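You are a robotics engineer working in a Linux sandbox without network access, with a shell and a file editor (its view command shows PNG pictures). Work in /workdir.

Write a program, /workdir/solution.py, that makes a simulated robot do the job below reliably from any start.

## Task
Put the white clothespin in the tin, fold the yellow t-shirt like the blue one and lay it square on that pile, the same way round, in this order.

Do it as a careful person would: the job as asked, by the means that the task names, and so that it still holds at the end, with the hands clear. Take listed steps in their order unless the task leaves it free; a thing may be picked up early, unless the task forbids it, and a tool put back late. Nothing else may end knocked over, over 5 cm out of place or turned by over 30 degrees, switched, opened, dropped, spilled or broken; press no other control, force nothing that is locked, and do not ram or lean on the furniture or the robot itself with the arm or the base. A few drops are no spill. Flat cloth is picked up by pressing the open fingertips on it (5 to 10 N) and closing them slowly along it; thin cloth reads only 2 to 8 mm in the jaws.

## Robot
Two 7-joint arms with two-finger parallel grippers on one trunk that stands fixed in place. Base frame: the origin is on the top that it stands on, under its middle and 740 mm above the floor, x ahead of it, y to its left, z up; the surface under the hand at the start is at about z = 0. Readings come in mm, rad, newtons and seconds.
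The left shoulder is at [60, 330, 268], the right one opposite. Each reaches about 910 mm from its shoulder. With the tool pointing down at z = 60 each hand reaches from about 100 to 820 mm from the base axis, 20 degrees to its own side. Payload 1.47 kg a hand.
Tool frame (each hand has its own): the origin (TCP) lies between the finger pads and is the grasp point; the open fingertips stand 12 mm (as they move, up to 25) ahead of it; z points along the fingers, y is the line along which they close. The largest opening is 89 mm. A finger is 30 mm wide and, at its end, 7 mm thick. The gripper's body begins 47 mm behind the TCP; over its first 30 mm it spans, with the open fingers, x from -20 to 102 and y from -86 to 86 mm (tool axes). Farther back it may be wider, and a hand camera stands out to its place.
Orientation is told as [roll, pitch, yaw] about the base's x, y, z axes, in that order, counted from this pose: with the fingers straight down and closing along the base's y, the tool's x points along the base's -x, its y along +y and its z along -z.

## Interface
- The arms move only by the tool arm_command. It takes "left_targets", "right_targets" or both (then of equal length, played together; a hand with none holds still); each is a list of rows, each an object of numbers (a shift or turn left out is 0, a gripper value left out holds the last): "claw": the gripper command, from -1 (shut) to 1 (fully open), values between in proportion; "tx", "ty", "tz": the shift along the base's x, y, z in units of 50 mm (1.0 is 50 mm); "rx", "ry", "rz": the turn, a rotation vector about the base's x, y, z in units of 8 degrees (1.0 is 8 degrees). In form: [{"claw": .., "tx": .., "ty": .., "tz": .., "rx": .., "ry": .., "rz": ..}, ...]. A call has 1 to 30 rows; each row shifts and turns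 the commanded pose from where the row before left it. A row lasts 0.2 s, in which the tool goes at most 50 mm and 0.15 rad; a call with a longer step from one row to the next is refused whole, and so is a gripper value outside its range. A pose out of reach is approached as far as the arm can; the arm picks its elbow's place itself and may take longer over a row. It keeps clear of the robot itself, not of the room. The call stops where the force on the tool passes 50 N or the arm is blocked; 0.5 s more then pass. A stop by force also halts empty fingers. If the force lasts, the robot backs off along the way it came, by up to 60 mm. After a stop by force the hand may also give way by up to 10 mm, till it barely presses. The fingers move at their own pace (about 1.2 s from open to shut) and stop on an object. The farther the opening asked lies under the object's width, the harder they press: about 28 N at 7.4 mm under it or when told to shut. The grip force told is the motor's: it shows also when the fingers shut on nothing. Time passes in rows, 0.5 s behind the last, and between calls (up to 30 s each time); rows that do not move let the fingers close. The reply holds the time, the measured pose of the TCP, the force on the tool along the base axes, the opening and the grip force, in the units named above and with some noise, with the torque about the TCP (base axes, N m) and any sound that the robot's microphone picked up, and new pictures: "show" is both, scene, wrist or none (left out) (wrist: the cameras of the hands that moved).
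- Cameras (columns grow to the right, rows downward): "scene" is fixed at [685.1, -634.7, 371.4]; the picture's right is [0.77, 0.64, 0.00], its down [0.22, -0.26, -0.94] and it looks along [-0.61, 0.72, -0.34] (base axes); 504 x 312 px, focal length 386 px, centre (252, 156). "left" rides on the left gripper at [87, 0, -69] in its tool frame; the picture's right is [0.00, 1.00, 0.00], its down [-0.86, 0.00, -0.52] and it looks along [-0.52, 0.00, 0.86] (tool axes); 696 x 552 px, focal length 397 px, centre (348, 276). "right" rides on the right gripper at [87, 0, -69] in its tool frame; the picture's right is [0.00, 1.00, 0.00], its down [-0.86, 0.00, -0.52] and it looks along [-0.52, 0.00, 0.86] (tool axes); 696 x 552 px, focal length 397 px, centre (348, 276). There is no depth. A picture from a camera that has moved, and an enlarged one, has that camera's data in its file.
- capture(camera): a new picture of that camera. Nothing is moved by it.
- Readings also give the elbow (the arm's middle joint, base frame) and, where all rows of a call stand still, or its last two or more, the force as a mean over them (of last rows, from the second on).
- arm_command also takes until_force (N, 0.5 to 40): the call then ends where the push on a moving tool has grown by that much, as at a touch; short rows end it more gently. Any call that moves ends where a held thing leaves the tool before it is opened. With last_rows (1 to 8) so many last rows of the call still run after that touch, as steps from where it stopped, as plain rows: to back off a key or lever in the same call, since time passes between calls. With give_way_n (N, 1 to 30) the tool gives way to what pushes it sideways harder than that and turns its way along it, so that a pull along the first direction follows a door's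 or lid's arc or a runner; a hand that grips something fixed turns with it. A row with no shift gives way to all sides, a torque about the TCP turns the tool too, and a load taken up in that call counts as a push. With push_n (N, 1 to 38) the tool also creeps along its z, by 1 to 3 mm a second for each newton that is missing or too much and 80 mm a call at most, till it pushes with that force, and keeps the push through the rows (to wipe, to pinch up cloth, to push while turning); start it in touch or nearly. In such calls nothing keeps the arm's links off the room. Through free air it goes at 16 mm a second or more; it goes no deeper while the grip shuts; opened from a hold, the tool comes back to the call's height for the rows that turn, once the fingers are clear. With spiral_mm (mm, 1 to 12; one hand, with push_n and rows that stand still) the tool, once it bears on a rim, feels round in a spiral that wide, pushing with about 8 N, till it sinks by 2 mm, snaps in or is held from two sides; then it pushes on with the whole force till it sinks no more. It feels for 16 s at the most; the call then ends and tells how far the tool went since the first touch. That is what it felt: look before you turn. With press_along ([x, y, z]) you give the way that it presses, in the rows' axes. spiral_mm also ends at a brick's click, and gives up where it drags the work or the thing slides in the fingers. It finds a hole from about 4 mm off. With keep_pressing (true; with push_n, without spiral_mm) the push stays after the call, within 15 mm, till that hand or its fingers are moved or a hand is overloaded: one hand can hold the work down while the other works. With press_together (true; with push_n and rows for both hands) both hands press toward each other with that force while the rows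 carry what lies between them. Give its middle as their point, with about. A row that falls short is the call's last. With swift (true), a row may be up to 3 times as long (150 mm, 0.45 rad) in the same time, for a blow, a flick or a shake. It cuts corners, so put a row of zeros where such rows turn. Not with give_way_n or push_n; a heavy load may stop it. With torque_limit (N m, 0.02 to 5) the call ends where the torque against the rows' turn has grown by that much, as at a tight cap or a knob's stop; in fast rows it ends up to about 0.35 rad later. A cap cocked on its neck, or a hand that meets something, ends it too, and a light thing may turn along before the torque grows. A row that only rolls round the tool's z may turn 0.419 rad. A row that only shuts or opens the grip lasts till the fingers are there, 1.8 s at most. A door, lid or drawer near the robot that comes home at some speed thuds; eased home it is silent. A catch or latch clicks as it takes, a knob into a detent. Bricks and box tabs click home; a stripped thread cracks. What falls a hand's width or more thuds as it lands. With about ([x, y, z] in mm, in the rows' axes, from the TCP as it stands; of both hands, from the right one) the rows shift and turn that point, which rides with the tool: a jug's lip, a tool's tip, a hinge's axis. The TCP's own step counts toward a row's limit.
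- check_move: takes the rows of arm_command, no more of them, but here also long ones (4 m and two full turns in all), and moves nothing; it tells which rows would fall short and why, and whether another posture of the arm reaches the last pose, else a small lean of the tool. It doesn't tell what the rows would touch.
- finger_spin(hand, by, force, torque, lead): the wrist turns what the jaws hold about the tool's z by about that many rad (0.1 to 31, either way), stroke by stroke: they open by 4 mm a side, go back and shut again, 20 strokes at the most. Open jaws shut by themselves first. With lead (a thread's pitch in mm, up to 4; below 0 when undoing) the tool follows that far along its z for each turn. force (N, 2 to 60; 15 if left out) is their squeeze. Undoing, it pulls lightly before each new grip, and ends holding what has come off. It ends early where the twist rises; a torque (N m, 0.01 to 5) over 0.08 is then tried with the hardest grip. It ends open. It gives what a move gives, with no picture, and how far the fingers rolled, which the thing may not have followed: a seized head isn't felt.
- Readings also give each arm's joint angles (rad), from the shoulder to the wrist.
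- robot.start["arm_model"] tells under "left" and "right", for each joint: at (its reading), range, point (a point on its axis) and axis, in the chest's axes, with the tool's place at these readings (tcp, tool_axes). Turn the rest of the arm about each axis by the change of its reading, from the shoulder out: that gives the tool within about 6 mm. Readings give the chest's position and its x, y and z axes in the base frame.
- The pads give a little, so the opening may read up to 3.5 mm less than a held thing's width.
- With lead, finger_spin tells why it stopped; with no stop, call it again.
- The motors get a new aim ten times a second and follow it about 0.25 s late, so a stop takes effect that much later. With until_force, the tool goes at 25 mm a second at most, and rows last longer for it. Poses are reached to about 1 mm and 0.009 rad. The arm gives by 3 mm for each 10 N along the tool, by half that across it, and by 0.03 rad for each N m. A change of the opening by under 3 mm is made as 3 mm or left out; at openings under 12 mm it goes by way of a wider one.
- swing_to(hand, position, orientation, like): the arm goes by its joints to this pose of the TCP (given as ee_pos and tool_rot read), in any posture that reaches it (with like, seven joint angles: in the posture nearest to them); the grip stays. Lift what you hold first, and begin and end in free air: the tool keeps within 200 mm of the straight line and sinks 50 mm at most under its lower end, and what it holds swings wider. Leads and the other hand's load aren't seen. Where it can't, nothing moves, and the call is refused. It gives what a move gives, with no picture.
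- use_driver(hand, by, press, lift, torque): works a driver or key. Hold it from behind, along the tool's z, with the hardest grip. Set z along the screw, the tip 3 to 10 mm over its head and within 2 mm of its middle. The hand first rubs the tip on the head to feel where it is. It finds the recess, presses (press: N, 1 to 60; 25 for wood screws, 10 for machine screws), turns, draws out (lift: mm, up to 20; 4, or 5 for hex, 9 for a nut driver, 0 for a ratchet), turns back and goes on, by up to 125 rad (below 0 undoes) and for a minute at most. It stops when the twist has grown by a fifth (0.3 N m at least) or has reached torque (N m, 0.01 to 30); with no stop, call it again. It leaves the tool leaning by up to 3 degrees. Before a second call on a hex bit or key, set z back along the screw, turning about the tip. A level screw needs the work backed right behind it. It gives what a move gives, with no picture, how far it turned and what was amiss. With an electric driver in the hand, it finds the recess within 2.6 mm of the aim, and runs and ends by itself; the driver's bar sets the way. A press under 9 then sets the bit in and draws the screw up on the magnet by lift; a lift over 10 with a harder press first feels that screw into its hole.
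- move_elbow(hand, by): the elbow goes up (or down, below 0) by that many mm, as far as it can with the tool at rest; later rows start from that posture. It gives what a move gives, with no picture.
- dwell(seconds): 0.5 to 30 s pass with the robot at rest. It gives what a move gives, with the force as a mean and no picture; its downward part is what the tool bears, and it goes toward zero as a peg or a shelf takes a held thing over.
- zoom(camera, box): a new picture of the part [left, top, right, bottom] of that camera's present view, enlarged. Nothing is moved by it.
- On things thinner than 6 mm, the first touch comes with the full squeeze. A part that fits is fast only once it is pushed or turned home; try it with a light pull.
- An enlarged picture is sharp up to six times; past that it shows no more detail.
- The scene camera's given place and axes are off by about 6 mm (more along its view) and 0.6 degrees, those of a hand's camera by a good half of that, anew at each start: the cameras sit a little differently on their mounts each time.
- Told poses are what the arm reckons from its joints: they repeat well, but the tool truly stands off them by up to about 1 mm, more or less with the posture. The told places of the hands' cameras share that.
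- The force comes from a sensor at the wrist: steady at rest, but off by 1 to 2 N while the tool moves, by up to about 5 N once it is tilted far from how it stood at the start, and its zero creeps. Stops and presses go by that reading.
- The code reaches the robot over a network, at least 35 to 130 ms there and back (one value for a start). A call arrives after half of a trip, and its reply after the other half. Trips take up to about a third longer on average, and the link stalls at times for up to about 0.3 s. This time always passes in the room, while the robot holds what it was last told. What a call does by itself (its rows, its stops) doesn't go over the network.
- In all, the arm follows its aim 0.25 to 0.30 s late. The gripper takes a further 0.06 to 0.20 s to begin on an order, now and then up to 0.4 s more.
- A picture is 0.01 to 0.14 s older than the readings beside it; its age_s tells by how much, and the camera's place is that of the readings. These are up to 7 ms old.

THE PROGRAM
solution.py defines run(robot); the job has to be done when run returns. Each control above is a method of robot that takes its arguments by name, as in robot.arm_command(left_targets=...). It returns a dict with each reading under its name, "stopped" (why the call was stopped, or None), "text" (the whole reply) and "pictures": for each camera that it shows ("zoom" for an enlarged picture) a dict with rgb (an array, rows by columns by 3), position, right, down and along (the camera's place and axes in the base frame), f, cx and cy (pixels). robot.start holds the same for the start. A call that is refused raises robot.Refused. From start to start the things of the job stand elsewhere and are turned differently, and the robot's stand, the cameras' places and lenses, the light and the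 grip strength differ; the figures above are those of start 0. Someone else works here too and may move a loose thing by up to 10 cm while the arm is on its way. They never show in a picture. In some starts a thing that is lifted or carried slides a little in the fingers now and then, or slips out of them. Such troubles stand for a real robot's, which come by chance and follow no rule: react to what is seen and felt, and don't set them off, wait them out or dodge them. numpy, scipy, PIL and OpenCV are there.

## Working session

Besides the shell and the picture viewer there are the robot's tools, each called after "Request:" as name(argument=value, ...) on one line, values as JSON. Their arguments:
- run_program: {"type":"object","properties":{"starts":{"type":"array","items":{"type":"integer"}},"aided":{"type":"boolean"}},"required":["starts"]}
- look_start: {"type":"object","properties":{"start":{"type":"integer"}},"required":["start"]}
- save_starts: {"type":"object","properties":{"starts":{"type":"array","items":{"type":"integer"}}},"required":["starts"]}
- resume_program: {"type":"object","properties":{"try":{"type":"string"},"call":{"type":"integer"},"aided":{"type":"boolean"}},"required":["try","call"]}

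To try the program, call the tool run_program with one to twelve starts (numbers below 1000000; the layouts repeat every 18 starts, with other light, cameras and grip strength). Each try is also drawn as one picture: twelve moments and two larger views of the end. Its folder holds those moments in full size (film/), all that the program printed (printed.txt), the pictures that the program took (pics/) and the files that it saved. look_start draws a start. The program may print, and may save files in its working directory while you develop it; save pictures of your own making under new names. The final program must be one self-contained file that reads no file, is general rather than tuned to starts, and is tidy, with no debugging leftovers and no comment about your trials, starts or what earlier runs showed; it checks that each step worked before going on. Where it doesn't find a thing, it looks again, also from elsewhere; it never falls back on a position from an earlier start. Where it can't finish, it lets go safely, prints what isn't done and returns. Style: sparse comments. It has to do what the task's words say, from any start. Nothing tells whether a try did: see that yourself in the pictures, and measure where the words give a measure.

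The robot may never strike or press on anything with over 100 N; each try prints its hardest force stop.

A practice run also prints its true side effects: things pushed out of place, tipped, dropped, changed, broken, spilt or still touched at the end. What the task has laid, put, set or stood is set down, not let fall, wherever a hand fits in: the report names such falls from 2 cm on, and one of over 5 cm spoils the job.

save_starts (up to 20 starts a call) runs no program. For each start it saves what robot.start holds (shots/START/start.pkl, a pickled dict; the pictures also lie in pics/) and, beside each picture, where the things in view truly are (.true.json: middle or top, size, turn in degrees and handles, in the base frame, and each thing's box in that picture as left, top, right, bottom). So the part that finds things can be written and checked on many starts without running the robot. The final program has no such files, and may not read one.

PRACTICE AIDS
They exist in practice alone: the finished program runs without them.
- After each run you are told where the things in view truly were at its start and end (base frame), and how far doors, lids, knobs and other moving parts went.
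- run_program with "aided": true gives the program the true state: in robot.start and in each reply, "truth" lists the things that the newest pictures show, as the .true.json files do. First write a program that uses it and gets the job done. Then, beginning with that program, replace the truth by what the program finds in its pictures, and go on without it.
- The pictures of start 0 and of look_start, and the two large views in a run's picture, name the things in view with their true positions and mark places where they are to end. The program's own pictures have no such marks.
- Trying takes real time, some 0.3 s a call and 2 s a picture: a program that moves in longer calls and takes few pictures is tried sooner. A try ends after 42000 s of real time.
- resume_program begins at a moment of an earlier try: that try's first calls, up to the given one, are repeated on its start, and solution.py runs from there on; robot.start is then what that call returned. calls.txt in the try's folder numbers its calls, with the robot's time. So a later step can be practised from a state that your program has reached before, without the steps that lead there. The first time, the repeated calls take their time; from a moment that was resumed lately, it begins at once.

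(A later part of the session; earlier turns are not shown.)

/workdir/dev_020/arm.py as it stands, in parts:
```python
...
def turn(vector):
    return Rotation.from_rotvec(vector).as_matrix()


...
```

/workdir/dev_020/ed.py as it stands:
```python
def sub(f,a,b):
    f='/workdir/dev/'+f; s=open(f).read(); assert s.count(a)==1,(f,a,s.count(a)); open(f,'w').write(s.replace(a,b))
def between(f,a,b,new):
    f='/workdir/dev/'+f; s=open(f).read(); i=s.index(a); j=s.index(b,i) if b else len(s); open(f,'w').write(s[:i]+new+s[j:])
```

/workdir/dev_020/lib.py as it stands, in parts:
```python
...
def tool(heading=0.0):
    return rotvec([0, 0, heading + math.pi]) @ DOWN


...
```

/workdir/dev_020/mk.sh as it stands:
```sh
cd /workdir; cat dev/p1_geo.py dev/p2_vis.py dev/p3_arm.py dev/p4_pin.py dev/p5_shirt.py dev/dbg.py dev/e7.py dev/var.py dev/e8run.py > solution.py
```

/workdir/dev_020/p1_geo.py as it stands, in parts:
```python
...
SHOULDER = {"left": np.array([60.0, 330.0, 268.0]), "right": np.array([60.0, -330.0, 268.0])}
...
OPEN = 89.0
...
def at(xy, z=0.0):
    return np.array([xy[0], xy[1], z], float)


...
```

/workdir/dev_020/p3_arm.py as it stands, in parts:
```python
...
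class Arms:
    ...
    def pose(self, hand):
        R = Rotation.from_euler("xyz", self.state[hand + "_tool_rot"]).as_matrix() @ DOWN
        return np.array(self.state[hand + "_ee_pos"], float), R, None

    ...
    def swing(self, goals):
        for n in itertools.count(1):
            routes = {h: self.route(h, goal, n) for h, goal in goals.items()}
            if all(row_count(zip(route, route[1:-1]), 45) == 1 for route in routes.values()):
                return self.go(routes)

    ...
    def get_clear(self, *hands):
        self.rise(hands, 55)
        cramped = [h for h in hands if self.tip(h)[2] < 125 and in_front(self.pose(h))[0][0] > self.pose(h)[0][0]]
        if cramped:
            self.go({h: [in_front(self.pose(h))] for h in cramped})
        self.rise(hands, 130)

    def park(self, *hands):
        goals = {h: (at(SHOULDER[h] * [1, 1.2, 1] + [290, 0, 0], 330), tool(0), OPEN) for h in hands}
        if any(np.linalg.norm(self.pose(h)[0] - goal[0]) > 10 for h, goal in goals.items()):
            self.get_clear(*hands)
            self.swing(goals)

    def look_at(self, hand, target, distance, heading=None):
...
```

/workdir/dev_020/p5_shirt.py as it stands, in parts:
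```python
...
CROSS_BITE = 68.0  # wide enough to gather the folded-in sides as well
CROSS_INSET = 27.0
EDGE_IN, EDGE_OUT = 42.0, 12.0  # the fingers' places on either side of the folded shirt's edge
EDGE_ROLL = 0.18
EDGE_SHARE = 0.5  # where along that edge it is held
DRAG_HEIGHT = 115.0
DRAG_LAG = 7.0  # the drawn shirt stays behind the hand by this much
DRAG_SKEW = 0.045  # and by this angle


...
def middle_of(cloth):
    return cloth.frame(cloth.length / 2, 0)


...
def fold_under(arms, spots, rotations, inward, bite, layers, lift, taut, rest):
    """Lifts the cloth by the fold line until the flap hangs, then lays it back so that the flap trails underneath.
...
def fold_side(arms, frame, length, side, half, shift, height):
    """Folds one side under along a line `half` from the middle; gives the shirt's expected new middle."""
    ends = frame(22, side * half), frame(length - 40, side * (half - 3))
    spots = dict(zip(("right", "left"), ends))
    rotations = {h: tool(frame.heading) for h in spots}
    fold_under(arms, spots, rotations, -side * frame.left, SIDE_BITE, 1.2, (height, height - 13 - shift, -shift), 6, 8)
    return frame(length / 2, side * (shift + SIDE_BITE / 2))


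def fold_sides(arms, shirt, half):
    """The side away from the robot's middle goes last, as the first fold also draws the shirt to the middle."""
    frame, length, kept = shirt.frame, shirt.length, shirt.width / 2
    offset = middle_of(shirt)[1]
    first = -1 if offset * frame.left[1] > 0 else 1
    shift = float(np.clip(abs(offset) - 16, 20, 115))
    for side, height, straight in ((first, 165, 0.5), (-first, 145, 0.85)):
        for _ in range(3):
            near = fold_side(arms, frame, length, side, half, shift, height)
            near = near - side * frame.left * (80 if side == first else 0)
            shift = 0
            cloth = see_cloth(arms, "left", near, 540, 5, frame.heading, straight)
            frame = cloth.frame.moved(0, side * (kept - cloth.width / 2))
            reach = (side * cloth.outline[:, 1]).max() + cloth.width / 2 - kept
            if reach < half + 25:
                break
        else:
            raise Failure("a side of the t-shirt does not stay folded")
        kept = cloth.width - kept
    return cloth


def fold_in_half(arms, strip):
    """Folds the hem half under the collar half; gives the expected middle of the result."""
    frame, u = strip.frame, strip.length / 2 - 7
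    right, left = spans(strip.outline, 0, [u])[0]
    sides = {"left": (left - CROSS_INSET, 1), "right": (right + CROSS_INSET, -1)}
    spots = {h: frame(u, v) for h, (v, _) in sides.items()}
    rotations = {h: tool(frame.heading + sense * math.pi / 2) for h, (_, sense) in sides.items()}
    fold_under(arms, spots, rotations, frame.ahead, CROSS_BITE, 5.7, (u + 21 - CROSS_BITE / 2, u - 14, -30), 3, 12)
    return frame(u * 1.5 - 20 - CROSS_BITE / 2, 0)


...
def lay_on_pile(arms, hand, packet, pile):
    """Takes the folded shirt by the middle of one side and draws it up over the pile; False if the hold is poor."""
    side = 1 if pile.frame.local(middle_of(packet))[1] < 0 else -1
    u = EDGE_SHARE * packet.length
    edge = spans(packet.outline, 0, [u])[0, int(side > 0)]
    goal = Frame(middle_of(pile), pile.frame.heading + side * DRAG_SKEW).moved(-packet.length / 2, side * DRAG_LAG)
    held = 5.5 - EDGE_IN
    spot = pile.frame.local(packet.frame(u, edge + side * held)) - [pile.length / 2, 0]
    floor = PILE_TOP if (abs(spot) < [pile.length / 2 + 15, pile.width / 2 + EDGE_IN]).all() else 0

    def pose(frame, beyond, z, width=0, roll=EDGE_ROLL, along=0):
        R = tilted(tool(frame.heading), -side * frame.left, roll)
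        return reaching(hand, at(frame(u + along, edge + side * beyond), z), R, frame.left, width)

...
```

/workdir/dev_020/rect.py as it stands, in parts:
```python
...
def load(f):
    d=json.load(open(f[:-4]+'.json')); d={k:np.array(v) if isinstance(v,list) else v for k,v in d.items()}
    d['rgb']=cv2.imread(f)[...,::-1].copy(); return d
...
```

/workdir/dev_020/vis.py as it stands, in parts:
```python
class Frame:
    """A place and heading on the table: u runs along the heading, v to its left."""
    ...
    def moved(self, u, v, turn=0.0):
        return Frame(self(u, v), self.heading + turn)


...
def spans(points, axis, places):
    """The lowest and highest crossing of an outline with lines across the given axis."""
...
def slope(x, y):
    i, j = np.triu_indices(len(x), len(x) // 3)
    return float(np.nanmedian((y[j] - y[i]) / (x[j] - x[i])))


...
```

```bash
cd /workdir; python3 - <<'EOF'
import sys; sys.path.insert(0,'dev')
from ed import *
f='p5_shirt.py'
sub(f,'''CROSS_INSET = 27.0
''','''CROSS_INSET = 27.0
HANDS_APART = 110.0  # the closest that the two grippers work side by side
HEM_TAPER = 8.0  # the hem half spreads when it is turned under, so it is folded narrower
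''')
sub(f,'''EDGE_SHARE = 0.5  # where along that edge it is held
DRAG_HEIGHT = 115.0
DRAG_LAG = 7.0  # the drawn shirt stays behind the hand by this much
DRAG_SKEW = 0.045  # and by this angle
''','''EDGE_SHARE = 0.51  # where along that edge it is held
DRAG_HEIGHT = 115.0
DRAG_LAG = 4.0  # the drawn shirt stays behind the hand by this much
''')
sub(f,"Frame(middle_of(pile), pile.frame.heading + side * DRAG_SKEW).moved(-packet.length / 2, side * DRAG_LAG)","pile.frame.moved((pile.length - packet.length) / 2, side * DRAG_LAG)")
sub(f,"frame(22, side * half), frame(length - 40, side * (half - 3))","frame(22, side * (half - HEM_TAPER)), frame(length - 40, side * (half + 1))")
sub(f,'''def fold_sides(arms, shirt, half):''','''def line_beside(cloth, side, distance):
    """The frame that runs along one side of the cloth, this far inside it."""
    us = np.linspace(40, 230, 12)
    edge = spans(cloth.outline, 0, us)[:, int(side > 0)]
    lean = slope(us, edge)
    return cloth.frame.moved(0, np.median(edge - lean * us) - side * distance, math.atan(lean))


def fold_sides(arms, shirt, half):''')
sub(f,'''            frame = cloth.frame.moved(0, side * (kept - cloth.width / 2))
''','''            frame = line_beside(cloth, -side, kept)
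''')
sub(f,'''    frame, u = strip.frame, strip.length / 2 - 7
    right, left = spans(strip.outline, 0, [u])[0]
    sides = {"left": (left - CROSS_INSET, 1), "right": (right + CROSS_INSET, -1)}
    spots = {h: frame(u, v) for h, (v, _) in sides.items()}
    rotations = {h: tool(frame.heading + sense * math.pi / 2) for h, (_, sense) in sides.items()}
    fold_under(arms, spots, rotations, frame.ahead, CROSS_BITE, 5.7, (u + 21 - CROSS_BITE / 2, u - 14, -30), 3, 12)
    return frame(u * 1.5 - 20 - CROSS_BITE / 2, 0)
''','''    u = strip.length / 2 - 7
    hem, waist, chest = spans(strip.outline, 0, [40, u, strip.length - 60])
    crease = strip.frame.moved(u, waist.mean(), math.atan2(chest.mean() - hem.mean(), strip.length - 100))
    apart = max(np.ptp(waist) - 2 * CROSS_INSET, HANDS_APART)
    sides = {"left": 1, "right": -1}
    spots = {h: crease(0, side * apart / 2) for h, side in sides.items()}
    rotations = {h: tool(crease.heading + side * math.pi / 2) for h, side in sides.items()}
    fold_under(arms, spots, rotations, crease.ahead, CROSS_BITE, 5.7, (u + 21 - CROSS_BITE / 2, u - 14, -30), 3, 12)
    return crease(u / 2 - 20 - CROSS_BITE / 2, 0)
''')
f='p3_arm.py'
sub(f,'''    def park(self, *hands):
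        goals = {h: (at(SHOULDER[h] * [1, 1.2, 1] + [290, 0, 0], 330), tool(0), OPEN) for h in hands}
        if any(np.linalg.norm(self.pose(h)[0] - goal[0]) > 10 for h, goal in goals.items()):
            self.get_clear(*hands)
            self.swing(goals)
''','''    def withdraw(self, *hands):
        goals = {h: (at(SHOULDER[h] * [1, 1.2, 1] + [290, 0, 0], 330), tool(0), OPEN) for h in hands}
        if all(np.linalg.norm(self.pose(h)[0] - goal[0]) < 10 for h, goal in goals.items()):
            return True
        self.get_clear(*hands)
        return self.swing(goals)

    def park(self, *hands):
        """Where one arm is in the other's way, both withdraw in turn."""
        if not self.withdraw(*hands):
            for hand in ("left", "right", "left"):
                self.withdraw(hand)
''')
EOF
sh dev/mk.sh; for n in 0 14 7 3; do python3 dev/mock.py $n 2>&1 | tail -14; done; rm -f log.txt; cat dev/mock.py
```

```text
t 150 stage 4 pin [ 0. -8.] packet [0. 1.] 0.1
  File "/workdir/solution.py", line 992, in play2
    r = play(self, paths, **o)
  File "/workdir/solution.py", line 437, in play
    if self.command({h: r[i:i + 30] for h, r in rows.items()}, **options)["stopped"]:
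       ~~~~~~~~~~~~^^^^^^^^^^^^^^^^^^^^^^^^^^^^^^^^^^^^^^^^^^^^^^^^^^^^^^
  File "/workdir/solution.py", line 989, in command
    r = cmd(self, rows, **o); s = self.state
  File "/workdir/solution.py", line 428, in command
    return self.note(self.robot.arm_command(**{h + "_targets": r for h, r in rows.items()}, **options))
                     ~~~~~~~~~~~~~~~~~~~~~~^^^^^^^^^^^^^^^^^^^^^^^^^^^^^^^^^^^^^^^^^^^^^^^^^^^^^^^^^^^
  File "/workdir/dev/mock.py", line 55, in arm_command
    s.j[h] += S.wrap(S.polar(h, (s.p[h], s.R[h]))[3] - a) * (1 if h == 'left' else -1); assert abs(s.j[h]) < 3.2
                                                                                               ^^^^^^^^^^^^^^^^^
AssertionError
t 153 stage 4 pin [-0. -8.] packet [0. 1.] -0.1
t 163 stage 4 pin [ 0. -8.] packet [1. 1.] 0.0
"""Kinematic stand-in with flat drawn things; only for catching coding errors."""
import sys, math, pickle, numpy as np, cv2, importlib.util, os
from scipy.spatial.transform import Rotation as Rot
os.makedirs('/workdir/out/mock_start%s' % sys.argv[1], exist_ok=True); os.chdir('/workdir/out/mock_start%s' % sys.argv[1])
if os.path.exists('log.txt'): os.remove('log.txt')
spec = importlib.util.spec_from_file_location('s', '/workdir/solution.py'); S = importlib.util.module_from_spec(spec); spec.loader.exec_module(S)
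sys.path.insert(0, '/workdir/dev'); from tr import things
N = int(sys.argv[1]); T = things(N); D = np.diag([-1., 1, -1]); FAIL = sys.argv[2:]
def box(F, a, b, c, d): return np.array([F(a, c), F(b, c), F(b, d), F(a, d)])
def fr(t, add=0): return S.Frame(t['centre'], math.radians(t['yaw'] + add))
class Robot:
    class Refused(Exception): pass
    def __init__(s):
        s.start = pickle.load(open(f'/workdir/shots/{N}/start.pkl', 'rb')); s.t = 0
        s.p = {h: np.array(s.start[h + '_ee_pos']) for h in S.HANDS}; s.R = {h: Rot.from_euler('xyz', s.start[h + '_tool_rot']).as_matrix() @ D for h in S.HANDS}
        s.w = dict(left=88.8, right=88.8); s.j = {h: s.start[h + '_joint angles'][6] for h in S.HANDS}; s.f = dict(left=0, right=0)
        c = np.array(T['yellow t-shirt']['own_corners'])[:, :2]; s.Y = S.Frame((c[0] + c[1]) / 2, S.bearing(c[0] - c[1]) - math.pi / 2)
        s.pin = fr(T['white clothespin']); s.tin = fr(T['red tin']); s.B = fr(T['folded blue t-shirt'], 90); s.stage = 0; s.held = None; s.cut = {}; s.grab = None
    def yellow(s):
        if s.stage >= 3: return box(s.Y, 0, 226, -90, 90), 18 if s.stage == 3 else 60
        h = [(0, 166), (290, 166), (270, 200), (347, 252), (432, 95), (448, 52), (434, 0)]
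        uv = np.array(h + [(u, -v) for u, v in h[::-1]], float)
        for side in s.cut: uv[:, 1] = side * np.minimum(side * uv[:, 1], 85)
        return np.array([s.Y(*q) for q in uv]), 3
    def pic(s, h):
        R = s.R[h]; P = s.p[h] + R @ [87, 0, -69]; A = R @ np.array([[0, 1, 0], [-.857, 0, -.516], [-.516, 0, .857]]).T
        im = np.full((552, 696, 3), (150, 105, 72), np.uint8)
        def draw(xy, z, col):
            q = (np.c_[xy, np.full(len(xy), z)] - P) @ A
            if q[:, 2].min() > 5: cv2.fillPoly(im, [(q[:, :2] / q[:, 2:] * 397.3 + [348, 276]).round().astype(np.int32)], col)
        draw(box(s.B, -107, 107, -87, 87), 37, (90, 130, 200)); draw(box(s.B, -80, -20, -30, 30), 42, (240, 240, 240))
        draw(*s.yellow(), (215, 175, 60))
        for z in (8, 20, 35): draw(box(s.tin, -62, 62, -42, 42), z, (170, 60, 55))
        draw(box(s.tin, -38, 38, 18, 35), 18, (230, 140, 175))
        if not s.held: draw(box(s.pin, -38, 38, -8, 8), 13, (240, 240, 238))
        return dict(rgb=im, position=P, right=A[:, 0], down=A[:, 1], along=A[:, 2], f=397.3, cx=348., cy=276.)
    def reply(s, stopped=None):
        r = dict(stopped=stopped, text='', t=s.t)
        for h in S.HANDS:
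            r.update({h + '_ee_pos': s.p[h].tolist(), h + '_tool_rot': Rot.from_matrix(s.R[h] @ D).as_euler('xyz').tolist(), h + '_grip_width': s.w[h], h + '_grip_force': 20 if s.held == h else 0,
                      h + '_contact_force': [0, 0, s.f[h]], h + '_joint angles': [0] * 6 + [s.j[h]]})
        return r
    def capture(s, camera): return dict(s.reply(), pictures={camera: s.pic(camera)})
    def check_move(s, **k): return dict(text='every row is in reach', stopped=None)
    def dwell(s, seconds): return s.reply()
    def arm_command(s, **k):
        hs = [h for h in S.HANDS if h + '_targets' in k]
        assert len({len(k[h + '_targets']) for h in hs}) == 1
        for h in hs:
            rows = k[h + '_targets']; assert 1 <= len(rows) <= 30; s.f[h] = 7 if 'push_n' in k else 0
            for r in rows:
                d = np.array([r.get(x, 0) for x in ('tx', 'ty', 'tz')]) * 50; w = np.radians(8) * np.array([r.get(x, 0) for x in ('rx', 'ry', 'rz')])
                assert np.linalg.norm(d) <= 50 and np.linalg.norm(w) <= .15, r
                a = S.polar(h, (s.p[h], s.R[h]))[3]; s.p[h] = s.p[h] + d; s.R[h] = Rot.from_rotvec(w).as_matrix() @ s.R[h]
                s.j[h] += S.wrap(S.polar(h, (s.p[h], s.R[h]))[3] - a) * (1 if h == 'left' else -1); assert abs(s.j[h]) < 3.2
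                tip = s.p[h] + 25 * s.R[h][:, 2]; assert tip[2] > -3, tip
                if 'claw' in r:
                    want = (r['claw'] + 1) * 44.5
                    if want < 10 and not s.held and not s.grab and tip[2] < 12 and np.linalg.norm(tip[:2] - s.pin.origin) < 12: s.held = h
                    if s.held == h and want > 20: s.held = None; s.pin = S.Frame(tip, S.bearing(s.R[h][:, 0]))
                    if want < 1 and 'push_n' in k and h == hs[0]: s.grab = (h, tip, s.Y.local(tip))
                    if s.grab and s.grab[0] == h and want > 20:
                        _, t0, uv = s.grab; s.grab = None; m = tip - t0
                        if 'thin' in FAIL: pass
                        elif s.stage < 2: side = np.sign(uv[1]); s.cut[side] = 1; s.Y = s.Y.moved(0, m[:2] @ s.Y.left + 16 * side); s.stage += 1
                        elif s.stage == 2: s.Y = s.Y.moved(157, 0); s.stage = 3
                        else: s.Y = S.Frame(tip, S.bearing(s.R[h][:, 0])).moved(-uv[0], -uv[1] - 9); s.stage = 4
                    s.w[h] = 15.6 if s.held == h else max(want, (0.1 if 'thin' in FAIL else 7.5) if s.grab else 0)
        s.t += .2 * len(rows) + .5
        return s.reply()
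r = Robot(); S.run(r); print('t', round(r.t), 'stage', r.stage, 'pin', r.tin.local(r.pin.origin).round(), 'packet', r.B.local(r.Y(113, 0)).round(), round(math.degrees(r.Y.heading - r.B.heading), 1))
```

```bash
cd /workdir; python3 dev/mock.py 14 2>&1 | grep -E "^  File" | cut -c1-100; tail -12 out/mock_start14/log.txt | cut -c1-200; python3 -c "
import pickle; s=pickle.load(open('shots/14/start.pkl','rb')); print(s['left_joint angles'],s['right_joint angles'],s['left_ee_pos'],s['left_tool_rot'])"; head -20 runs/020_start104/log.txt | grep -v '^   T' | cut -c1-200
```

```text
  File "/workdir/dev/mock.py", line 71, in <module>
  File "/workdir/solution.py", line 1026, in run
  File "/workdir/solution.py", line 947, in run
  File "/workdir/solution.py", line 915, in fold_shirt
  File "/workdir/solution.py", line 852, in fold_in_half
  File "/workdir/solution.py", line 801, in fold_under
  File "/workdir/solution.py", line 450, in go
  File "/workdir/solution.py", line 992, in play2
  File "/workdir/solution.py", line 437, in play
  File "/workdir/solution.py", line 989, in command
  File "/workdir/solution.py", line 428, in command
  File "/workdir/dev/mock.py", line 55, in arm_command
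93.2 w1   r [240, 62, 130] f=[0, 0, 0] w=26.0
96.9 w1   r [350, -396, 305] f=[0, 0, 0] w=89.0
97.8 w1   l [534, 118, 130] f=[0, 0, 0] w=26.0
100.5 w1   l [336, -14, 426] f=[0, 0, 0] w=89.0
   see_cloth Cloth(F(139,-37,7) 447x170 v -86..86)
103.8 w1   l [347, 46, 118] f=[0, 0, 0] w=68.0 r [361, -68, 118] f=[0, 0, 0] w=68.0
104.9 w1   l [347, 46, 8] f=[0, 0, 0] w=68.0 r [361, -68, 8] f=[0, 0, 0] w=68.0
106.0 w1 ['push_n']  l [347, 46, 8] f=[0, 0, 7] w=68.0 r [361, -68, 8] f=[0, 0, 7] w=68.0
107.1 w1 ['push_n']  l [347, 46, 8] f=[0, 0, 7] w=7.5 r [361, -68, 8] f=[0, 0, 7] w=7.5
   pinch .
111.8 w1   l [317, 44, 12] f=[0, 0, 0] w=7.5 r [331, -73, 12] f=[0, 0, 0] w=7.5
112.5 w1   l [317, 44, 12] f=[0, 0, 0] w=35.0 r [331, -73, 12] f=[0, 0, 0] w=35.0
[1.372, -0.904, -0.789, 2.285, -0.592, 1.583, -2.337] [0.312, 0.035, 0.209, 1.742, -0.007, 1.367, -2.618] [376.6, 269.2, 300.5] [0.0, -0.001, -0.002]
None
5.7 w17   l [305, 330, 367] f=[0.6, 0.1, 0.0] w=88.8 r [305, -200, 366] f=[-0.2, 0.0, -0.2] w=88.8
   find_pin None
   find_tin Tin(F(241,401,63) 127x87 lane 9)
   find_pin F(64,-177,-2)
8.2 w29   r [350, -397, 305] f=[0.2, 0.0, -0.1] w=88.8
10.8 w37   l [230, 397, 156] f=[0.6, 0.0, -0.1] w=88.8
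   find_tin Tin(F(242,398,63) 125x85 lane 8)
16.4 w58   l [65, -114, 122] f=[0.0, 0.6, 1.3] w=88.8
   find_pin F(65,-178,-2)
   way_down left F(65,-178,-2) checks 4 heading 176 pitch 0.30 roll -0.12
22.2 w84   l [64, -178, 72] f=[-0.4, 0.0, 0.3] w=59.9
```

Request:
run_program(starts=[108,109,110,111,112,113,115,117,119,122,124,125], aided=true)

```text
start 108: the program ran to its end; ended at 193 s after 113 calls; force stops 0; side effects: none; picture: runs/023_start108/film.png
truly, at the start (base frame, mm): white clothespin middle [358.0, -301.0, 8.0], turned 19.0 degrees; yellow t-shirt middle [416.0, -39.0, 2.0], its own corners (two of the hem, then the upper outer ends) [[166.0, 98.0, 2.0], [206.0, -233.0, 2.0], [561.0, -276.0, 3.0], [499.0, 225.0, 3.0]], the middle of its top edge [617.0, -15.0, 2.0], 100% lying open; folded blue t-shirt middle [467.0, 365.0, 31.0], turned -95.0 degrees; folded green t-shirt middle [465.0, 364.0, 10.0], turned -98.0 degrees; red tin middle [224.0, 244.0, 18.0], turned -75.0 degrees; spout cup middle [235.0, -378.0, 14.0], turned -90.0 degrees; drinking disc middle [375.0, -443.0, 11.0], turned -90.0 degrees; pump cover middle [220.0, -452.0, 15.0], turned -90.0 degrees
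truly, at the end (base frame, mm): white clothespin middle [217.0, 241.0, 12.0], turned 105.0 degrees; tin top [224.0, 244.0, 4.0], turned -75.0 degrees; yellow t-shirt middle [455.0, 365.0, 52.0], its own corners (two of the hem, then the upper outer ends) [[558.0, 403.0, 47.0], [555.0, 331.0, 48.0], [494.0, 375.0, 50.0], [489.0, 325.0, 51.0]], the middle of its top edge [566.0, 362.0, 43.0], 28% lying open; folded blue t-shirt middle [467.0, 366.0, 31.0], turned -96.0 degrees; drinking disc middle [375.0, -443.0, 11.0], turned -90.0 degrees; spout cup middle [235.0, -378.0, 14.0], turned -90.0 degrees; pump cover middle [220.0, -452.0, 15.0], turned -90.0 degrees; pink clothespin middle [246.0, 260.0, 12.0], turned -71.0 degrees; pump motor middle [225.0, -515.0, 11.0], turned -90.0 degrees; red tin middle [224.0, 244.0, 18.0], turned -75.0 degrees; fountain bowl middle [310.0, -650.0, 30.0], turned -90.0 degrees

start 109: the program ran to its end; ended at 275 s after 186 calls; force stops 0; side effects: wj pile was pushed out of place; picture: runs/023_start109/film.png
truly, at the start (base frame, mm): white clothespin middle [113.0, -159.0, 8.0], turned -128.0 degrees; tin top [211.0, 384.0, 4.0], turned -76.0 degrees; yellow t-shirt middle [366.0, 11.0, 2.0], its own corners (two of the hem, then the upper outer ends) [[116.0, 148.0, 2.0], [157.0, -183.0, 2.0], [511.0, -226.0, 3.0], [449.0, 275.0, 3.0]], the middle of its top edge [567.0, 35.0, 2.0], 100% lying open; folded blue t-shirt middle [453.0, 408.0, 31.0], turned -102.0 degrees; folded green t-shirt middle [451.0, 408.0, 10.0], turned -104.0 degrees; pink clothespin middle [234.0, 400.0, 12.0], turned -73.0 degrees; red tin middle [211.0, 384.0, 18.0], turned -76.0 degrees
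truly, at the end (base frame, mm): white clothespin middle [204.0, 383.0, 12.0], turned -76.0 degrees; tin top [211.0, 384.0, 4.0], turned -76.0 degrees; yellow t-shirt middle [478.0, 323.0, 43.0], its own corners (two of the hem, then the upper outer ends) [[351.0, 257.0, 9.0], [386.0, 205.0, 2.0], [545.0, 265.0, 26.0], [531.0, 273.0, 43.0]], the middle of its top edge [599.0, 306.0, 40.0], 36% lying open; drinking disc middle [325.0, -393.0, 11.0], turned -90.0 degrees; folded blue t-shirt middle [491.0, 369.0, 31.0], turned -98.0 degrees; pink clothespin middle [234.0, 400.0, 12.0], turned -73.0 degrees; folded green t-shirt middle [488.0, 365.0, 10.0], turned -100.0 degrees; red tin middle [211.0, 384.0, 18.0], turned -76.0 degrees; spout cup middle [185.0, -328.0, 14.0], turned -90.0 degrees; pump cover middle [170.0, -402.0, 15.0], turned -90.0 degrees; pump motor middle [175.0, -465.0, 11.0], turned -90.0 degrees; fountain bowl middle [260.0, -600.0, 30.0], turned -90.0 degrees; fountain leaflet middle [554.0, -650.0, 133.0], turned -90.0 degrees
Not done: lay it square on the pile (the folded t-shirt did not get onto the pile).

start 110: the program ran to its end; ended at 205 s after 110 calls; force stops 0; side effects: none; picture: runs/023_start110/film.png
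truly, at the start (base frame, mm): white clothespin middle [119.0, 121.0, 8.0], turned -5.0 degrees; tin top [117.0, 619.0, 4.0], turned -117.0 degrees; yellow t-shirt middle [416.0, 261.0, 2.0], its own corners (two of the hem, then the upper outer ends) [[166.0, 398.0, 2.0], [207.0, 67.0, 2.0], [561.0, 24.0, 3.0], [500.0, 525.0, 3.0]], the middle of its top edge [618.0, 285.0, 2.0], 100% lying open; drinking disc middle [375.0, -143.0, 11.0], turned -90.0 degrees; spout cup middle [235.0, -78.0, 14.0], turned -90.0 degrees; folded blue t-shirt middle [455.0, 662.0, 31.0], turned -82.0 degrees; folded green t-shirt middle [455.0, 671.0, 10.0], turned -84.0 degrees; pump cover middle [220.0, -152.0, 15.0], turned -90.0 degrees; red tin middle [117.0, 619.0, 18.0], turned -117.0 degrees; pump motor middle [225.0, -215.0, 11.0], turned -90.0 degrees
truly, at the end (base frame, mm): white clothespin middle [108.0, 623.0, 12.0], turned -117.0 degrees; tin top [117.0, 619.0, 4.0], turned -117.0 degrees; yellow t-shirt middle [448.0, 654.0, 52.0], its own corners (two of the hem, then the upper outer ends) [[534.0, 733.0, 49.0], [552.0, 620.0, 50.0], [483.0, 697.0, 48.0], [492.0, 637.0, 50.0]], the middle of its top edge [552.0, 687.0, 43.0], 30% lying open; fountain bowl middle [310.0, -350.0, 30.0], turned -90.0 degrees; filter holder middle [375.0, -560.0, 11.0], turned -65.0 degrees; foam sleeve middle [225.0, -563.0, 13.0], turned -90.0 degrees; pump motor middle [225.0, -215.0, 11.0], turned -90.0 degrees; drinking disc middle [375.0, -143.0, 11.0], turned -90.0 degrees; folded blue t-shirt middle [455.0, 664.0, 31.0], turned -82.0 degrees; pump cover middle [220.0, -152.0, 15.0], turned -90.0 degrees; charcoal cartridge middle [225.0, -642.0, 8.0], turned -90.0 degrees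; folded green t-shirt middle [455.0, 671.0, 10.0], turned -84.0 degrees; pink clothespin middle [144.0, 616.0, 12.0], turned -114.0 degrees

start 111: the program ran to its end; ended at 206 s after 110 calls; force stops 0; side effects: none; picture: runs/023_start111/film.png
truly, at the start (base frame, mm): white clothespin middle [106.0, 104.0, 8.0], turned 3.0 degrees; yellow t-shirt middle [416.0, 261.0, 2.0], its own corners (two of the hem, then the upper outer ends) [[166.0, 398.0, 2.0], [207.0, 67.0, 2.0], [561.0, 24.0, 3.0], [500.0, 525.0, 3.0]], the middle of its top edge [618.0, 285.0, 2.0], 100% lying open; drinking disc middle [375.0, -143.0, 11.0], turned -90.0 degrees; folded blue t-shirt middle [448.0, 676.0, 31.0], turned -89.0 degrees; folded green t-shirt middle [447.0, 679.0, 10.0], turned -91.0 degrees; spout cup middle [235.0, -78.0, 14.0], turned -90.0 degrees; red tin middle [134.0, 611.0, 18.0], turned -105.0 degrees; pump cover middle [220.0, -152.0, 15.0], turned -90.0 degrees; fountain leaflet middle [604.0, -400.0, 133.0], turned -90.0 degrees
truly, at the end (base frame, mm): white clothespin middle [126.0, 614.0, 12.0], turned -106.0 degrees; tin top [134.0, 611.0, 4.0], turned -105.0 degrees; yellow t-shirt middle [436.0, 679.0, 52.0], its own corners (two of the hem, then the upper outer ends) [[539.0, 721.0, 47.0], [540.0, 653.0, 49.0], [480.0, 698.0, 54.0], [468.0, 717.0, 51.0]], the middle of its top edge [543.0, 685.0, 46.0], 28% lying open; fountain bowl middle [310.0, -350.0, 30.0], turned -90.0 degrees; fountain leaflet middle [604.0, -400.0, 133.0], turned -90.0 degrees; filter holder middle [375.0, -560.0, 11.0], turned -65.0 degrees; foam sleeve middle [225.0, -563.0, 13.0], turned -90.0 degrees; pump motor middle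 [225.0, -215.0, 11.0], turned -90.0 degrees; drinking disc middle [375.0, -143.0, 11.0], turned -90.0 degrees; pump cover middle [220.0, -152.0, 15.0], turned -90.0 degrees; folded blue t-shirt middle [448.0, 676.0, 31.0], turned -89.0 degrees; charcoal cartridge middle [225.0, -642.0, 8.0], turned -90.0 degrees; pink clothespin middle [162.0, 614.0, 12.0], turned -102.0 degrees; red tin middle [134.0, 611.0, 18.0], turned -105.0 degrees

start 112: the program ran to its end; ended at 195 s after 115 calls; force stops 0; side effects: none; picture: runs/023_start112/film.png
truly, at the start (base frame, mm): white clothespin middle [226.0, -291.0, 8.0], turned 0.0 degrees; tin top [223.0, 279.0, 4.0], turned -112.0 degrees; yellow t-shirt middle [416.0, -39.0, 2.0], its own corners (two of the hem, then the upper outer ends) [[166.0, 98.0, 2.0], [206.0, -233.0, 2.0], [561.0, -276.0, 3.0], [499.0, 225.0, 3.0]], the middle of its top edge [617.0, -15.0, 2.0], 100% lying open; pink clothespin middle [250.0, 278.0, 12.0], turned -109.0 degrees; red tin middle [223.0, 279.0, 18.0], turned -112.0 degrees; spout cup middle [235.0, -378.0, 14.0], turned -90.0 degrees; drinking disc middle [375.0, -443.0, 11.0], turned -90.0 degrees; folded blue t-shirt middle [480.0, 376.0, 31.0], turned -85.0 degrees; folded green t-shirt middle [480.0, 382.0, 10.0], turned -87.0 degrees; pump cover middle [220.0, -452.0, 15.0], turned -90.0 degrees
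truly, at the end (base frame, mm): white clothespin middle [213.0, 277.0, 12.0], turned -110.0 degrees; tin top [223.0, 279.0, 4.0], turned -112.0 degrees; yellow t-shirt middle [469.0, 373.0, 53.0], its own corners (two of the hem, then the upper outer ends) [[566.0, 418.0, 48.0], [570.0, 358.0, 55.0], [514.0, 352.0, 55.0], [496.0, 389.0, 61.0]], the middle of its top edge [576.0, 388.0, 45.0], 28% lying open; drinking disc middle [375.0, -443.0, 11.0], turned -90.0 degrees; spout cup middle [235.0, -378.0, 14.0], turned -90.0 degrees; pump cover middle [220.0, -452.0, 15.0], turned -90.0 degrees; pink clothespin middle [251.0, 278.0, 12.0], turned -109.0 degrees; pump motor middle [225.0, -515.0, 11.0], turned -90.0 degrees; red tin middle [223.0, 279.0, 18.0], turned -112.0 degrees; fountain bowl middle [310.0, -650.0, 30.0], turned -90.0 degrees

start 113: the program ran to its end; ended at 207 s after 111 calls; force stops 0; side effects: none; picture: runs/023_start113/film.png
truly, at the start (base frame, mm): white clothespin middle [45.0, 98.0, 8.0], turned -93.0 degrees; tin top [118.0, 599.0, 4.0], turned -90.0 degrees; yellow t-shirt middle [416.0, 261.0, 2.0], its own corners (two of the hem, then the upper outer ends) [[166.0, 398.0, 2.0], [207.0, 67.0, 2.0], [561.0, 24.0, 3.0], [500.0, 525.0, 3.0]], the middle of its top edge [618.0, 285.0, 2.0], 100% lying open; folded blue t-shirt middle [488.0, 653.0, 31.0], turned -99.0 degrees; folded green t-shirt middle [486.0, 652.0, 10.0], turned -102.0 degrees; drinking disc middle [375.0, -143.0, 11.0], turned -90.0 degrees; spout cup middle [235.0, -78.0, 14.0], turned -90.0 degrees; pump cover middle [220.0, -152.0, 15.0], turned -90.0 degrees; red tin middle [118.0, 599.0, 18.0], turned -90.0 degrees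; pump motor middle [225.0, -215.0, 11.0], turned -90.0 degrees
truly, at the end (base frame, mm): white clothespin middle [109.0, 601.0, 12.0], turned 90.0 degrees; tin top [118.0, 599.0, 4.0], turned -90.0 degrees; yellow t-shirt middle [479.0, 658.0, 53.0], its own corners (two of the hem, then the upper outer ends) [[578.0, 688.0, 48.0], [571.0, 628.0, 50.0], [528.0, 662.0, 55.0], [530.0, 675.0, 53.0]], the middle of its top edge [585.0, 646.0, 43.0], 28% lying open; fountain bowl middle [310.0, -350.0, 30.0], turned -90.0 degrees; filter holder middle [375.0, -560.0, 11.0], turned -65.0 degrees; foam sleeve middle [225.0, -563.0, 13.0], turned -90.0 degrees; pump motor middle [225.0, -215.0, 11.0], turned -90.0 degrees; drinking disc middle [375.0, -143.0, 11.0], turned -90.0 degrees; folded blue t-shirt middle [488.0, 653.0, 31.0], turned -99.0 degrees; pump cover middle [220.0, -152.0, 15.0], turned -90.0 degrees; charcoal cartridge middle [225.0, -642.0, 8.0], turned -90.0 degrees; pink clothespin middle [144.0, 608.0, 12.0], turned -87.0 degrees; red tin middle [118.0, 599.0, 18.0], turned -90.0 degrees

start 115: the program ran to its end; ended at 209 s after 124 calls; force stops 0; side effects: none; picture: runs/023_start115/film.png
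truly, at the start (base frame, mm): white clothespin middle [323.0, -314.0, 8.0], turned 24.0 degrees; yellow t-shirt middle [366.0, -89.0, 2.0], its own corners (two of the hem, then the upper outer ends) [[116.0, 48.0, 2.0], [157.0, -283.0, 2.0], [511.0, -326.0, 3.0], [449.0, 175.0, 3.0]], the middle of its top edge [567.0, -65.0, 2.0], 100% lying open; drinking disc middle [325.0, -493.0, 11.0], turned -90.0 degrees; folded blue t-shirt middle [406.0, 299.0, 31.0], turned -75.0 degrees; spout cup middle [185.0, -428.0, 14.0], turned -90.0 degrees; folded green t-shirt middle [405.0, 308.0, 10.0], turned -78.0 degrees; pump cover middle [170.0, -502.0, 15.0], turned -90.0 degrees
truly, at the end (base frame, mm): white clothespin middle [55.0, 163.0, 12.0], turned 109.0 degrees; tin top [62.0, 167.0, 4.0], turned -71.0 degrees; yellow t-shirt middle [400.0, 296.0, 53.0], its own corners (two of the hem, then the upper outer ends) [[488.0, 346.0, 48.0], [508.0, 290.0, 48.0], [429.0, 335.0, 54.0], [461.0, 279.0, 51.0]], the middle of its top edge [501.0, 328.0, 49.0], 28% lying open; folded blue t-shirt middle [406.0, 299.0, 31.0], turned -75.0 degrees; folded green t-shirt middle [405.0, 308.0, 10.0], turned -78.0 degrees; drinking disc middle [325.0, -493.0, 11.0], turned -90.0 degrees; spout cup middle [185.0, -428.0, 14.0], turned -90.0 degrees; pump cover middle [170.0, -502.0, 15.0], turned -90.0 degrees; pump motor middle [175.0, -565.0, 11.0], turned -90.0 degrees; fountain bowl middle [260.0, -700.0, 30.0], turned -90.0 degrees

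start 117: the program ran to its end; ended at 193 s after 111 calls; force stops 0; side effects: none; picture: runs/023_start117/film.png
truly, at the start (base frame, mm): white clothespin middle [333.0, -267.0, 8.0], turned -17.0 degrees; tin top [316.0, 323.0, 4.0], turned -84.0 degrees; yellow t-shirt middle [416.0, -39.0, 2.0], its own corners (two of the hem, then the upper outer ends) [[166.0, 98.0, 2.0], [206.0, -233.0, 2.0], [561.0, -276.0, 3.0], [499.0, 225.0, 3.0]], the middle of its top edge [617.0, -15.0, 2.0], 100% lying open; folded blue t-shirt middle [522.0, 342.0, 31.0], turned -75.0 degrees; pink clothespin middle [341.0, 335.0, 12.0], turned -81.0 degrees; red tin middle [316.0, 323.0, 18.0], turned -84.0 degrees; folded green t-shirt middle [520.0, 352.0, 10.0], turned -78.0 degrees; spout cup middle [235.0, -378.0, 14.0], turned -90.0 degrees; drinking disc middle [375.0, -443.0, 11.0], turned -90.0 degrees; pump cover middle [220.0, -452.0, 15.0], turned -90.0 degrees; pump motor middle [225.0, -515.0, 11.0], turned -90.0 degrees
truly, at the end (base frame, mm): white clothespin middle [307.0, 320.0, 12.0], turned -84.0 degrees; tin top [316.0, 323.0, 4.0], turned -84.0 degrees; yellow t-shirt middle [515.0, 337.0, 53.0], its own corners (two of the hem, then the upper outer ends) [[593.0, 403.0, 50.0], [612.0, 326.0, 49.0], [578.0, 283.0, 51.0], [573.0, 337.0, 46.0]], the middle of its top edge [622.0, 376.0, 43.0], 30% lying open; pink clothespin middle [341.0, 335.0, 12.0], turned -81.0 degrees; red tin middle [316.0, 323.0, 18.0], turned -84.0 degrees; drinking disc middle [375.0, -443.0, 11.0], turned -90.0 degrees; spout cup middle [235.0, -378.0, 14.0], turned -90.0 degrees; pump cover middle [220.0, -452.0, 15.0], turned -90.0 degrees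; folded blue t-shirt middle [521.0, 344.0, 31.0], turned -75.0 degrees; folded green t-shirt middle [520.0, 352.0, 10.0], turned -78.0 degrees; pump motor middle [225.0, -515.0, 11.0], turned -90.0 degrees; fountain bowl middle [310.0, -650.0, 30.0], turned -90.0 degrees

start 119: the program ran to its end; ended at 203 s after 108 calls; force stops 0; side effects: none; picture: runs/023_start119/film.png
truly, at the start (base frame, mm): white clothespin middle [354.0, -18.0, 8.0], turned -9.0 degrees; tin top [117.0, 554.0, 4.0], turned -95.0 degrees; yellow t-shirt middle [416.0, 261.0, 2.0], its own corners (two of the hem, then the upper outer ends) [[166.0, 398.0, 2.0], [207.0, 67.0, 2.0], [561.0, 24.0, 3.0], [499.0, 525.0, 3.0]], the middle of its top edge [617.0, 285.0, 2.0], 100% lying open; folded blue t-shirt middle [505.0, 664.0, 31.0], turned -94.0 degrees; drinking disc middle [375.0, -143.0, 11.0], turned -90.0 degrees; folded green t-shirt middle [503.0, 663.0, 10.0], turned -97.0 degrees; spout cup middle [235.0, -78.0, 14.0], turned -90.0 degrees; pink clothespin middle [143.0, 562.0, 12.0], turned -92.0 degrees; red tin middle [117.0, 554.0, 18.0], turned -95.0 degrees; pump cover middle [220.0, -152.0, 15.0], turned -90.0 degrees
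truly, at the end (base frame, mm): white clothespin middle [108.0, 557.0, 12.0], turned 85.0 degrees; tin top [117.0, 554.0, 4.0], turned -95.0 degrees; yellow t-shirt middle [497.0, 664.0, 52.0], its own corners (two of the hem, then the upper outer ends) [[600.0, 697.0, 51.0], [592.0, 608.0, 48.0], [546.0, 679.0, 55.0], [553.0, 653.0, 46.0]], the middle of its top edge [602.0, 665.0, 47.0], 29% lying open; fountain bowl middle [310.0, -350.0, 30.0], turned -90.0 degrees; fountain leaflet middle [604.0, -400.0, 133.0], turned -90.0 degrees; filter holder middle [375.0, -560.0, 11.0], turned -65.0 degrees; foam sleeve middle [225.0, -563.0, 13.0], turned -90.0 degrees; pump motor middle [225.0, -215.0, 11.0], turned -90.0 degrees; drinking disc middle [375.0, -143.0, 11.0], turned -90.0 degrees; pink clothespin middle [143.0, 562.0, 12.0], turned -92.0 degrees; pump cover middle [220.0, -152.0, 15.0], turned -90.0 degrees; charcoal cartridge middle [225.0, -642.0, 8.0], turned -90.0 degrees; red tin middle [117.0, 554.0, 18.0], turned -95.0 degrees; folded blue t-shirt middle [505.0, 672.0, 31.0], turned -95.0 degrees; folded green t-shirt middle [503.0, 663.0, 10.0], turned -97.0 degrees

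start 122: the program ran to its end; ended at 203 s after 123 calls; force stops 0; side effects: none; picture: runs/023_start122/film.png
truly, at the start (base frame, mm): white clothespin middle [65.0, -178.0, 8.0], turned -2.0 degrees; tin top [244.0, 398.0, 4.0], turned -117.0 degrees; yellow t-shirt middle [366.0, 11.0, 2.0], its own corners (two of the hem, then the upper outer ends) [[116.0, 148.0, 2.0], [156.0, -183.0, 2.0], [511.0, -226.0, 3.0], [449.0, 275.0, 3.0]], the middle of its top edge [567.0, 35.0, 2.0], 100% lying open; folded blue t-shirt middle [488.0, 399.0, 31.0], turned -93.0 degrees; folded green t-shirt middle [487.0, 399.0, 10.0], turned -95.0 degrees; red tin middle [244.0, 398.0, 18.0], turned -117.0 degrees; spout cup middle [185.0, -328.0, 14.0], turned -90.0 degrees; drinking disc middle [325.0, -393.0, 11.0], turned -90.0 degrees
truly, at the end (base frame, mm): white clothespin middle [238.0, 404.0, 12.0], turned 64.0 degrees; tin top [244.0, 398.0, 4.0], turned -117.0 degrees; yellow t-shirt middle [481.0, 402.0, 52.0], its own corners (two of the hem, then the upper outer ends) [[576.0, 438.0, 50.0], [578.0, 368.0, 49.0], [538.0, 441.0, 51.0], [538.0, 383.0, 52.0]], the middle of its top edge [588.0, 405.0, 44.0], 29% lying open; drinking disc middle [325.0, -393.0, 11.0], turned -90.0 degrees; pink clothespin middle [272.0, 395.0, 12.0], turned -114.0 degrees; folded blue t-shirt middle [488.0, 399.0, 31.0], turned -93.0 degrees; red tin middle [244.0, 398.0, 18.0], turned -117.0 degrees; folded green t-shirt middle [487.0, 399.0, 10.0], turned -95.0 degrees; spout cup middle [185.0, -328.0, 14.0], turned -90.0 degrees; pump cover middle [170.0, -402.0, 15.0], turned -90.0 degrees; pump motor middle [175.0, -465.0, 11.0], turned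 -90.0 degrees; fountain bowl middle [260.0, -600.0, 30.0], turned -90.0 degrees

start 124: the program ran to its end; ended at 202 s after 116 calls; force stops 0; side effects: none; picture: runs/023_start124/film.png
truly, at the start (base frame, mm): white clothespin middle [73.0, -89.0, 8.0], turned 149.0 degrees; yellow t-shirt middle [416.0, 61.0, 2.0], its own corners (two of the hem, then the upper outer ends) [[166.0, 198.0, 2.0], [206.0, -133.0, 2.0], [561.0, -176.0, 3.0], [500.0, 325.0, 3.0]], the middle of its top edge [618.0, 85.0, 2.0], 100% lying open; folded blue t-shirt middle [464.0, 468.0, 31.0], turned -91.0 degrees; folded green t-shirt middle [463.0, 470.0, 10.0], turned -94.0 degrees; pink clothespin middle [230.0, 391.0, 12.0], turned -73.0 degrees; red tin middle [207.0, 375.0, 18.0], turned -76.0 degrees
truly, at the end (base frame, mm): white clothespin middle [198.0, 372.0, 12.0], turned -76.0 degrees; tin top [207.0, 375.0, 4.0], turned -76.0 degrees; yellow t-shirt middle [455.0, 467.0, 52.0], its own corners (two of the hem, then the upper outer ends) [[548.0, 513.0, 55.0], [544.0, 438.0, 51.0], [526.0, 485.0, 47.0], [513.0, 446.0, 54.0]], the middle of its top edge [564.0, 471.0, 43.0], 30% lying open; folded blue t-shirt middle [464.0, 473.0, 31.0], turned -92.0 degrees; drinking disc middle [375.0, -343.0, 11.0], turned -90.0 degrees; pink clothespin middle [230.0, 391.0, 12.0], turned -73.0 degrees; pump motor middle [225.0, -415.0, 11.0], turned -90.0 degrees; pump cover middle [220.0, -352.0, 15.0], turned -90.0 degrees; folded green t-shirt middle [463.0, 470.0, 10.0], turned -94.0 degrees; fountain bowl middle [310.0, -550.0, 30.0], turned -90.0 degrees; red tin middle [207.0, 375.0, 18.0], turned -76.0 degrees; spout cup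 middle [235.0, -278.0, 14.0], turned -90.0 degrees

start 125: the program ran to its end; ended at 207 s after 108 calls; force stops 0; side effects: none; picture: runs/023_start125/film.png
truly, at the start (base frame, mm): white clothespin middle [160.0, 77.0, 8.0], turned -104.0 degrees; tin top [179.0, 563.0, 4.0], turned -86.0 degrees; yellow t-shirt middle [416.0, 261.0, 2.0], its own corners (two of the hem, then the upper outer ends) [[166.0, 398.0, 2.0], [207.0, 67.0, 2.0], [561.0, 24.0, 3.0], [500.0, 525.0, 3.0]], the middle of its top edge [618.0, 285.0, 2.0], 100% lying open; pink clothespin middle [204.0, 575.0, 12.0], turned -83.0 degrees; red tin middle [179.0, 563.0, 18.0], turned -86.0 degrees; drinking disc middle [375.0, -143.0, 11.0], turned -90.0 degrees; folded blue t-shirt middle [494.0, 657.0, 31.0], turned -94.0 degrees; spout cup middle [235.0, -78.0, 14.0], turned -90.0 degrees; folded green t-shirt middle [492.0, 657.0, 10.0], turned -96.0 degrees; pump cover middle [220.0, -152.0, 15.0], turned -90.0 degrees; pump motor middle [225.0, -215.0, 11.0], turned -90.0 degrees
truly, at the end (base frame, mm): white clothespin middle [169.0, 560.0, 12.0], turned 94.0 degrees; tin top [179.0, 563.0, 4.0], turned -86.0 degrees; yellow t-shirt middle [483.0, 663.0, 53.0], its own corners (two of the hem, then the upper outer ends) [[580.0, 695.0, 48.0], [578.0, 636.0, 50.0], [538.0, 680.0, 49.0], [530.0, 713.0, 51.0]], the middle of its top edge [592.0, 659.0, 43.0], 29% lying open; fountain bowl middle [310.0, -350.0, 30.0], turned -90.0 degrees; filter holder middle [375.0, -560.0, 11.0], turned -65.0 degrees; foam sleeve middle [225.0, -563.0, 13.0], turned -90.0 degrees; pump motor middle [225.0, -215.0, 11.0], turned -90.0 degrees; pink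 clothespin middle [204.0, 575.0, 12.0], turned -83.0 degrees; red tin middle [179.0, 563.0, 18.0], turned -86.0 degrees; drinking disc middle [375.0, -143.0, 11.0], turned -90.0 degrees; pump cover middle [220.0, -152.0, 15.0], turned -90.0 degrees; charcoal cartridge middle [225.0, -642.0, 8.0], turned -90.0 degrees
```

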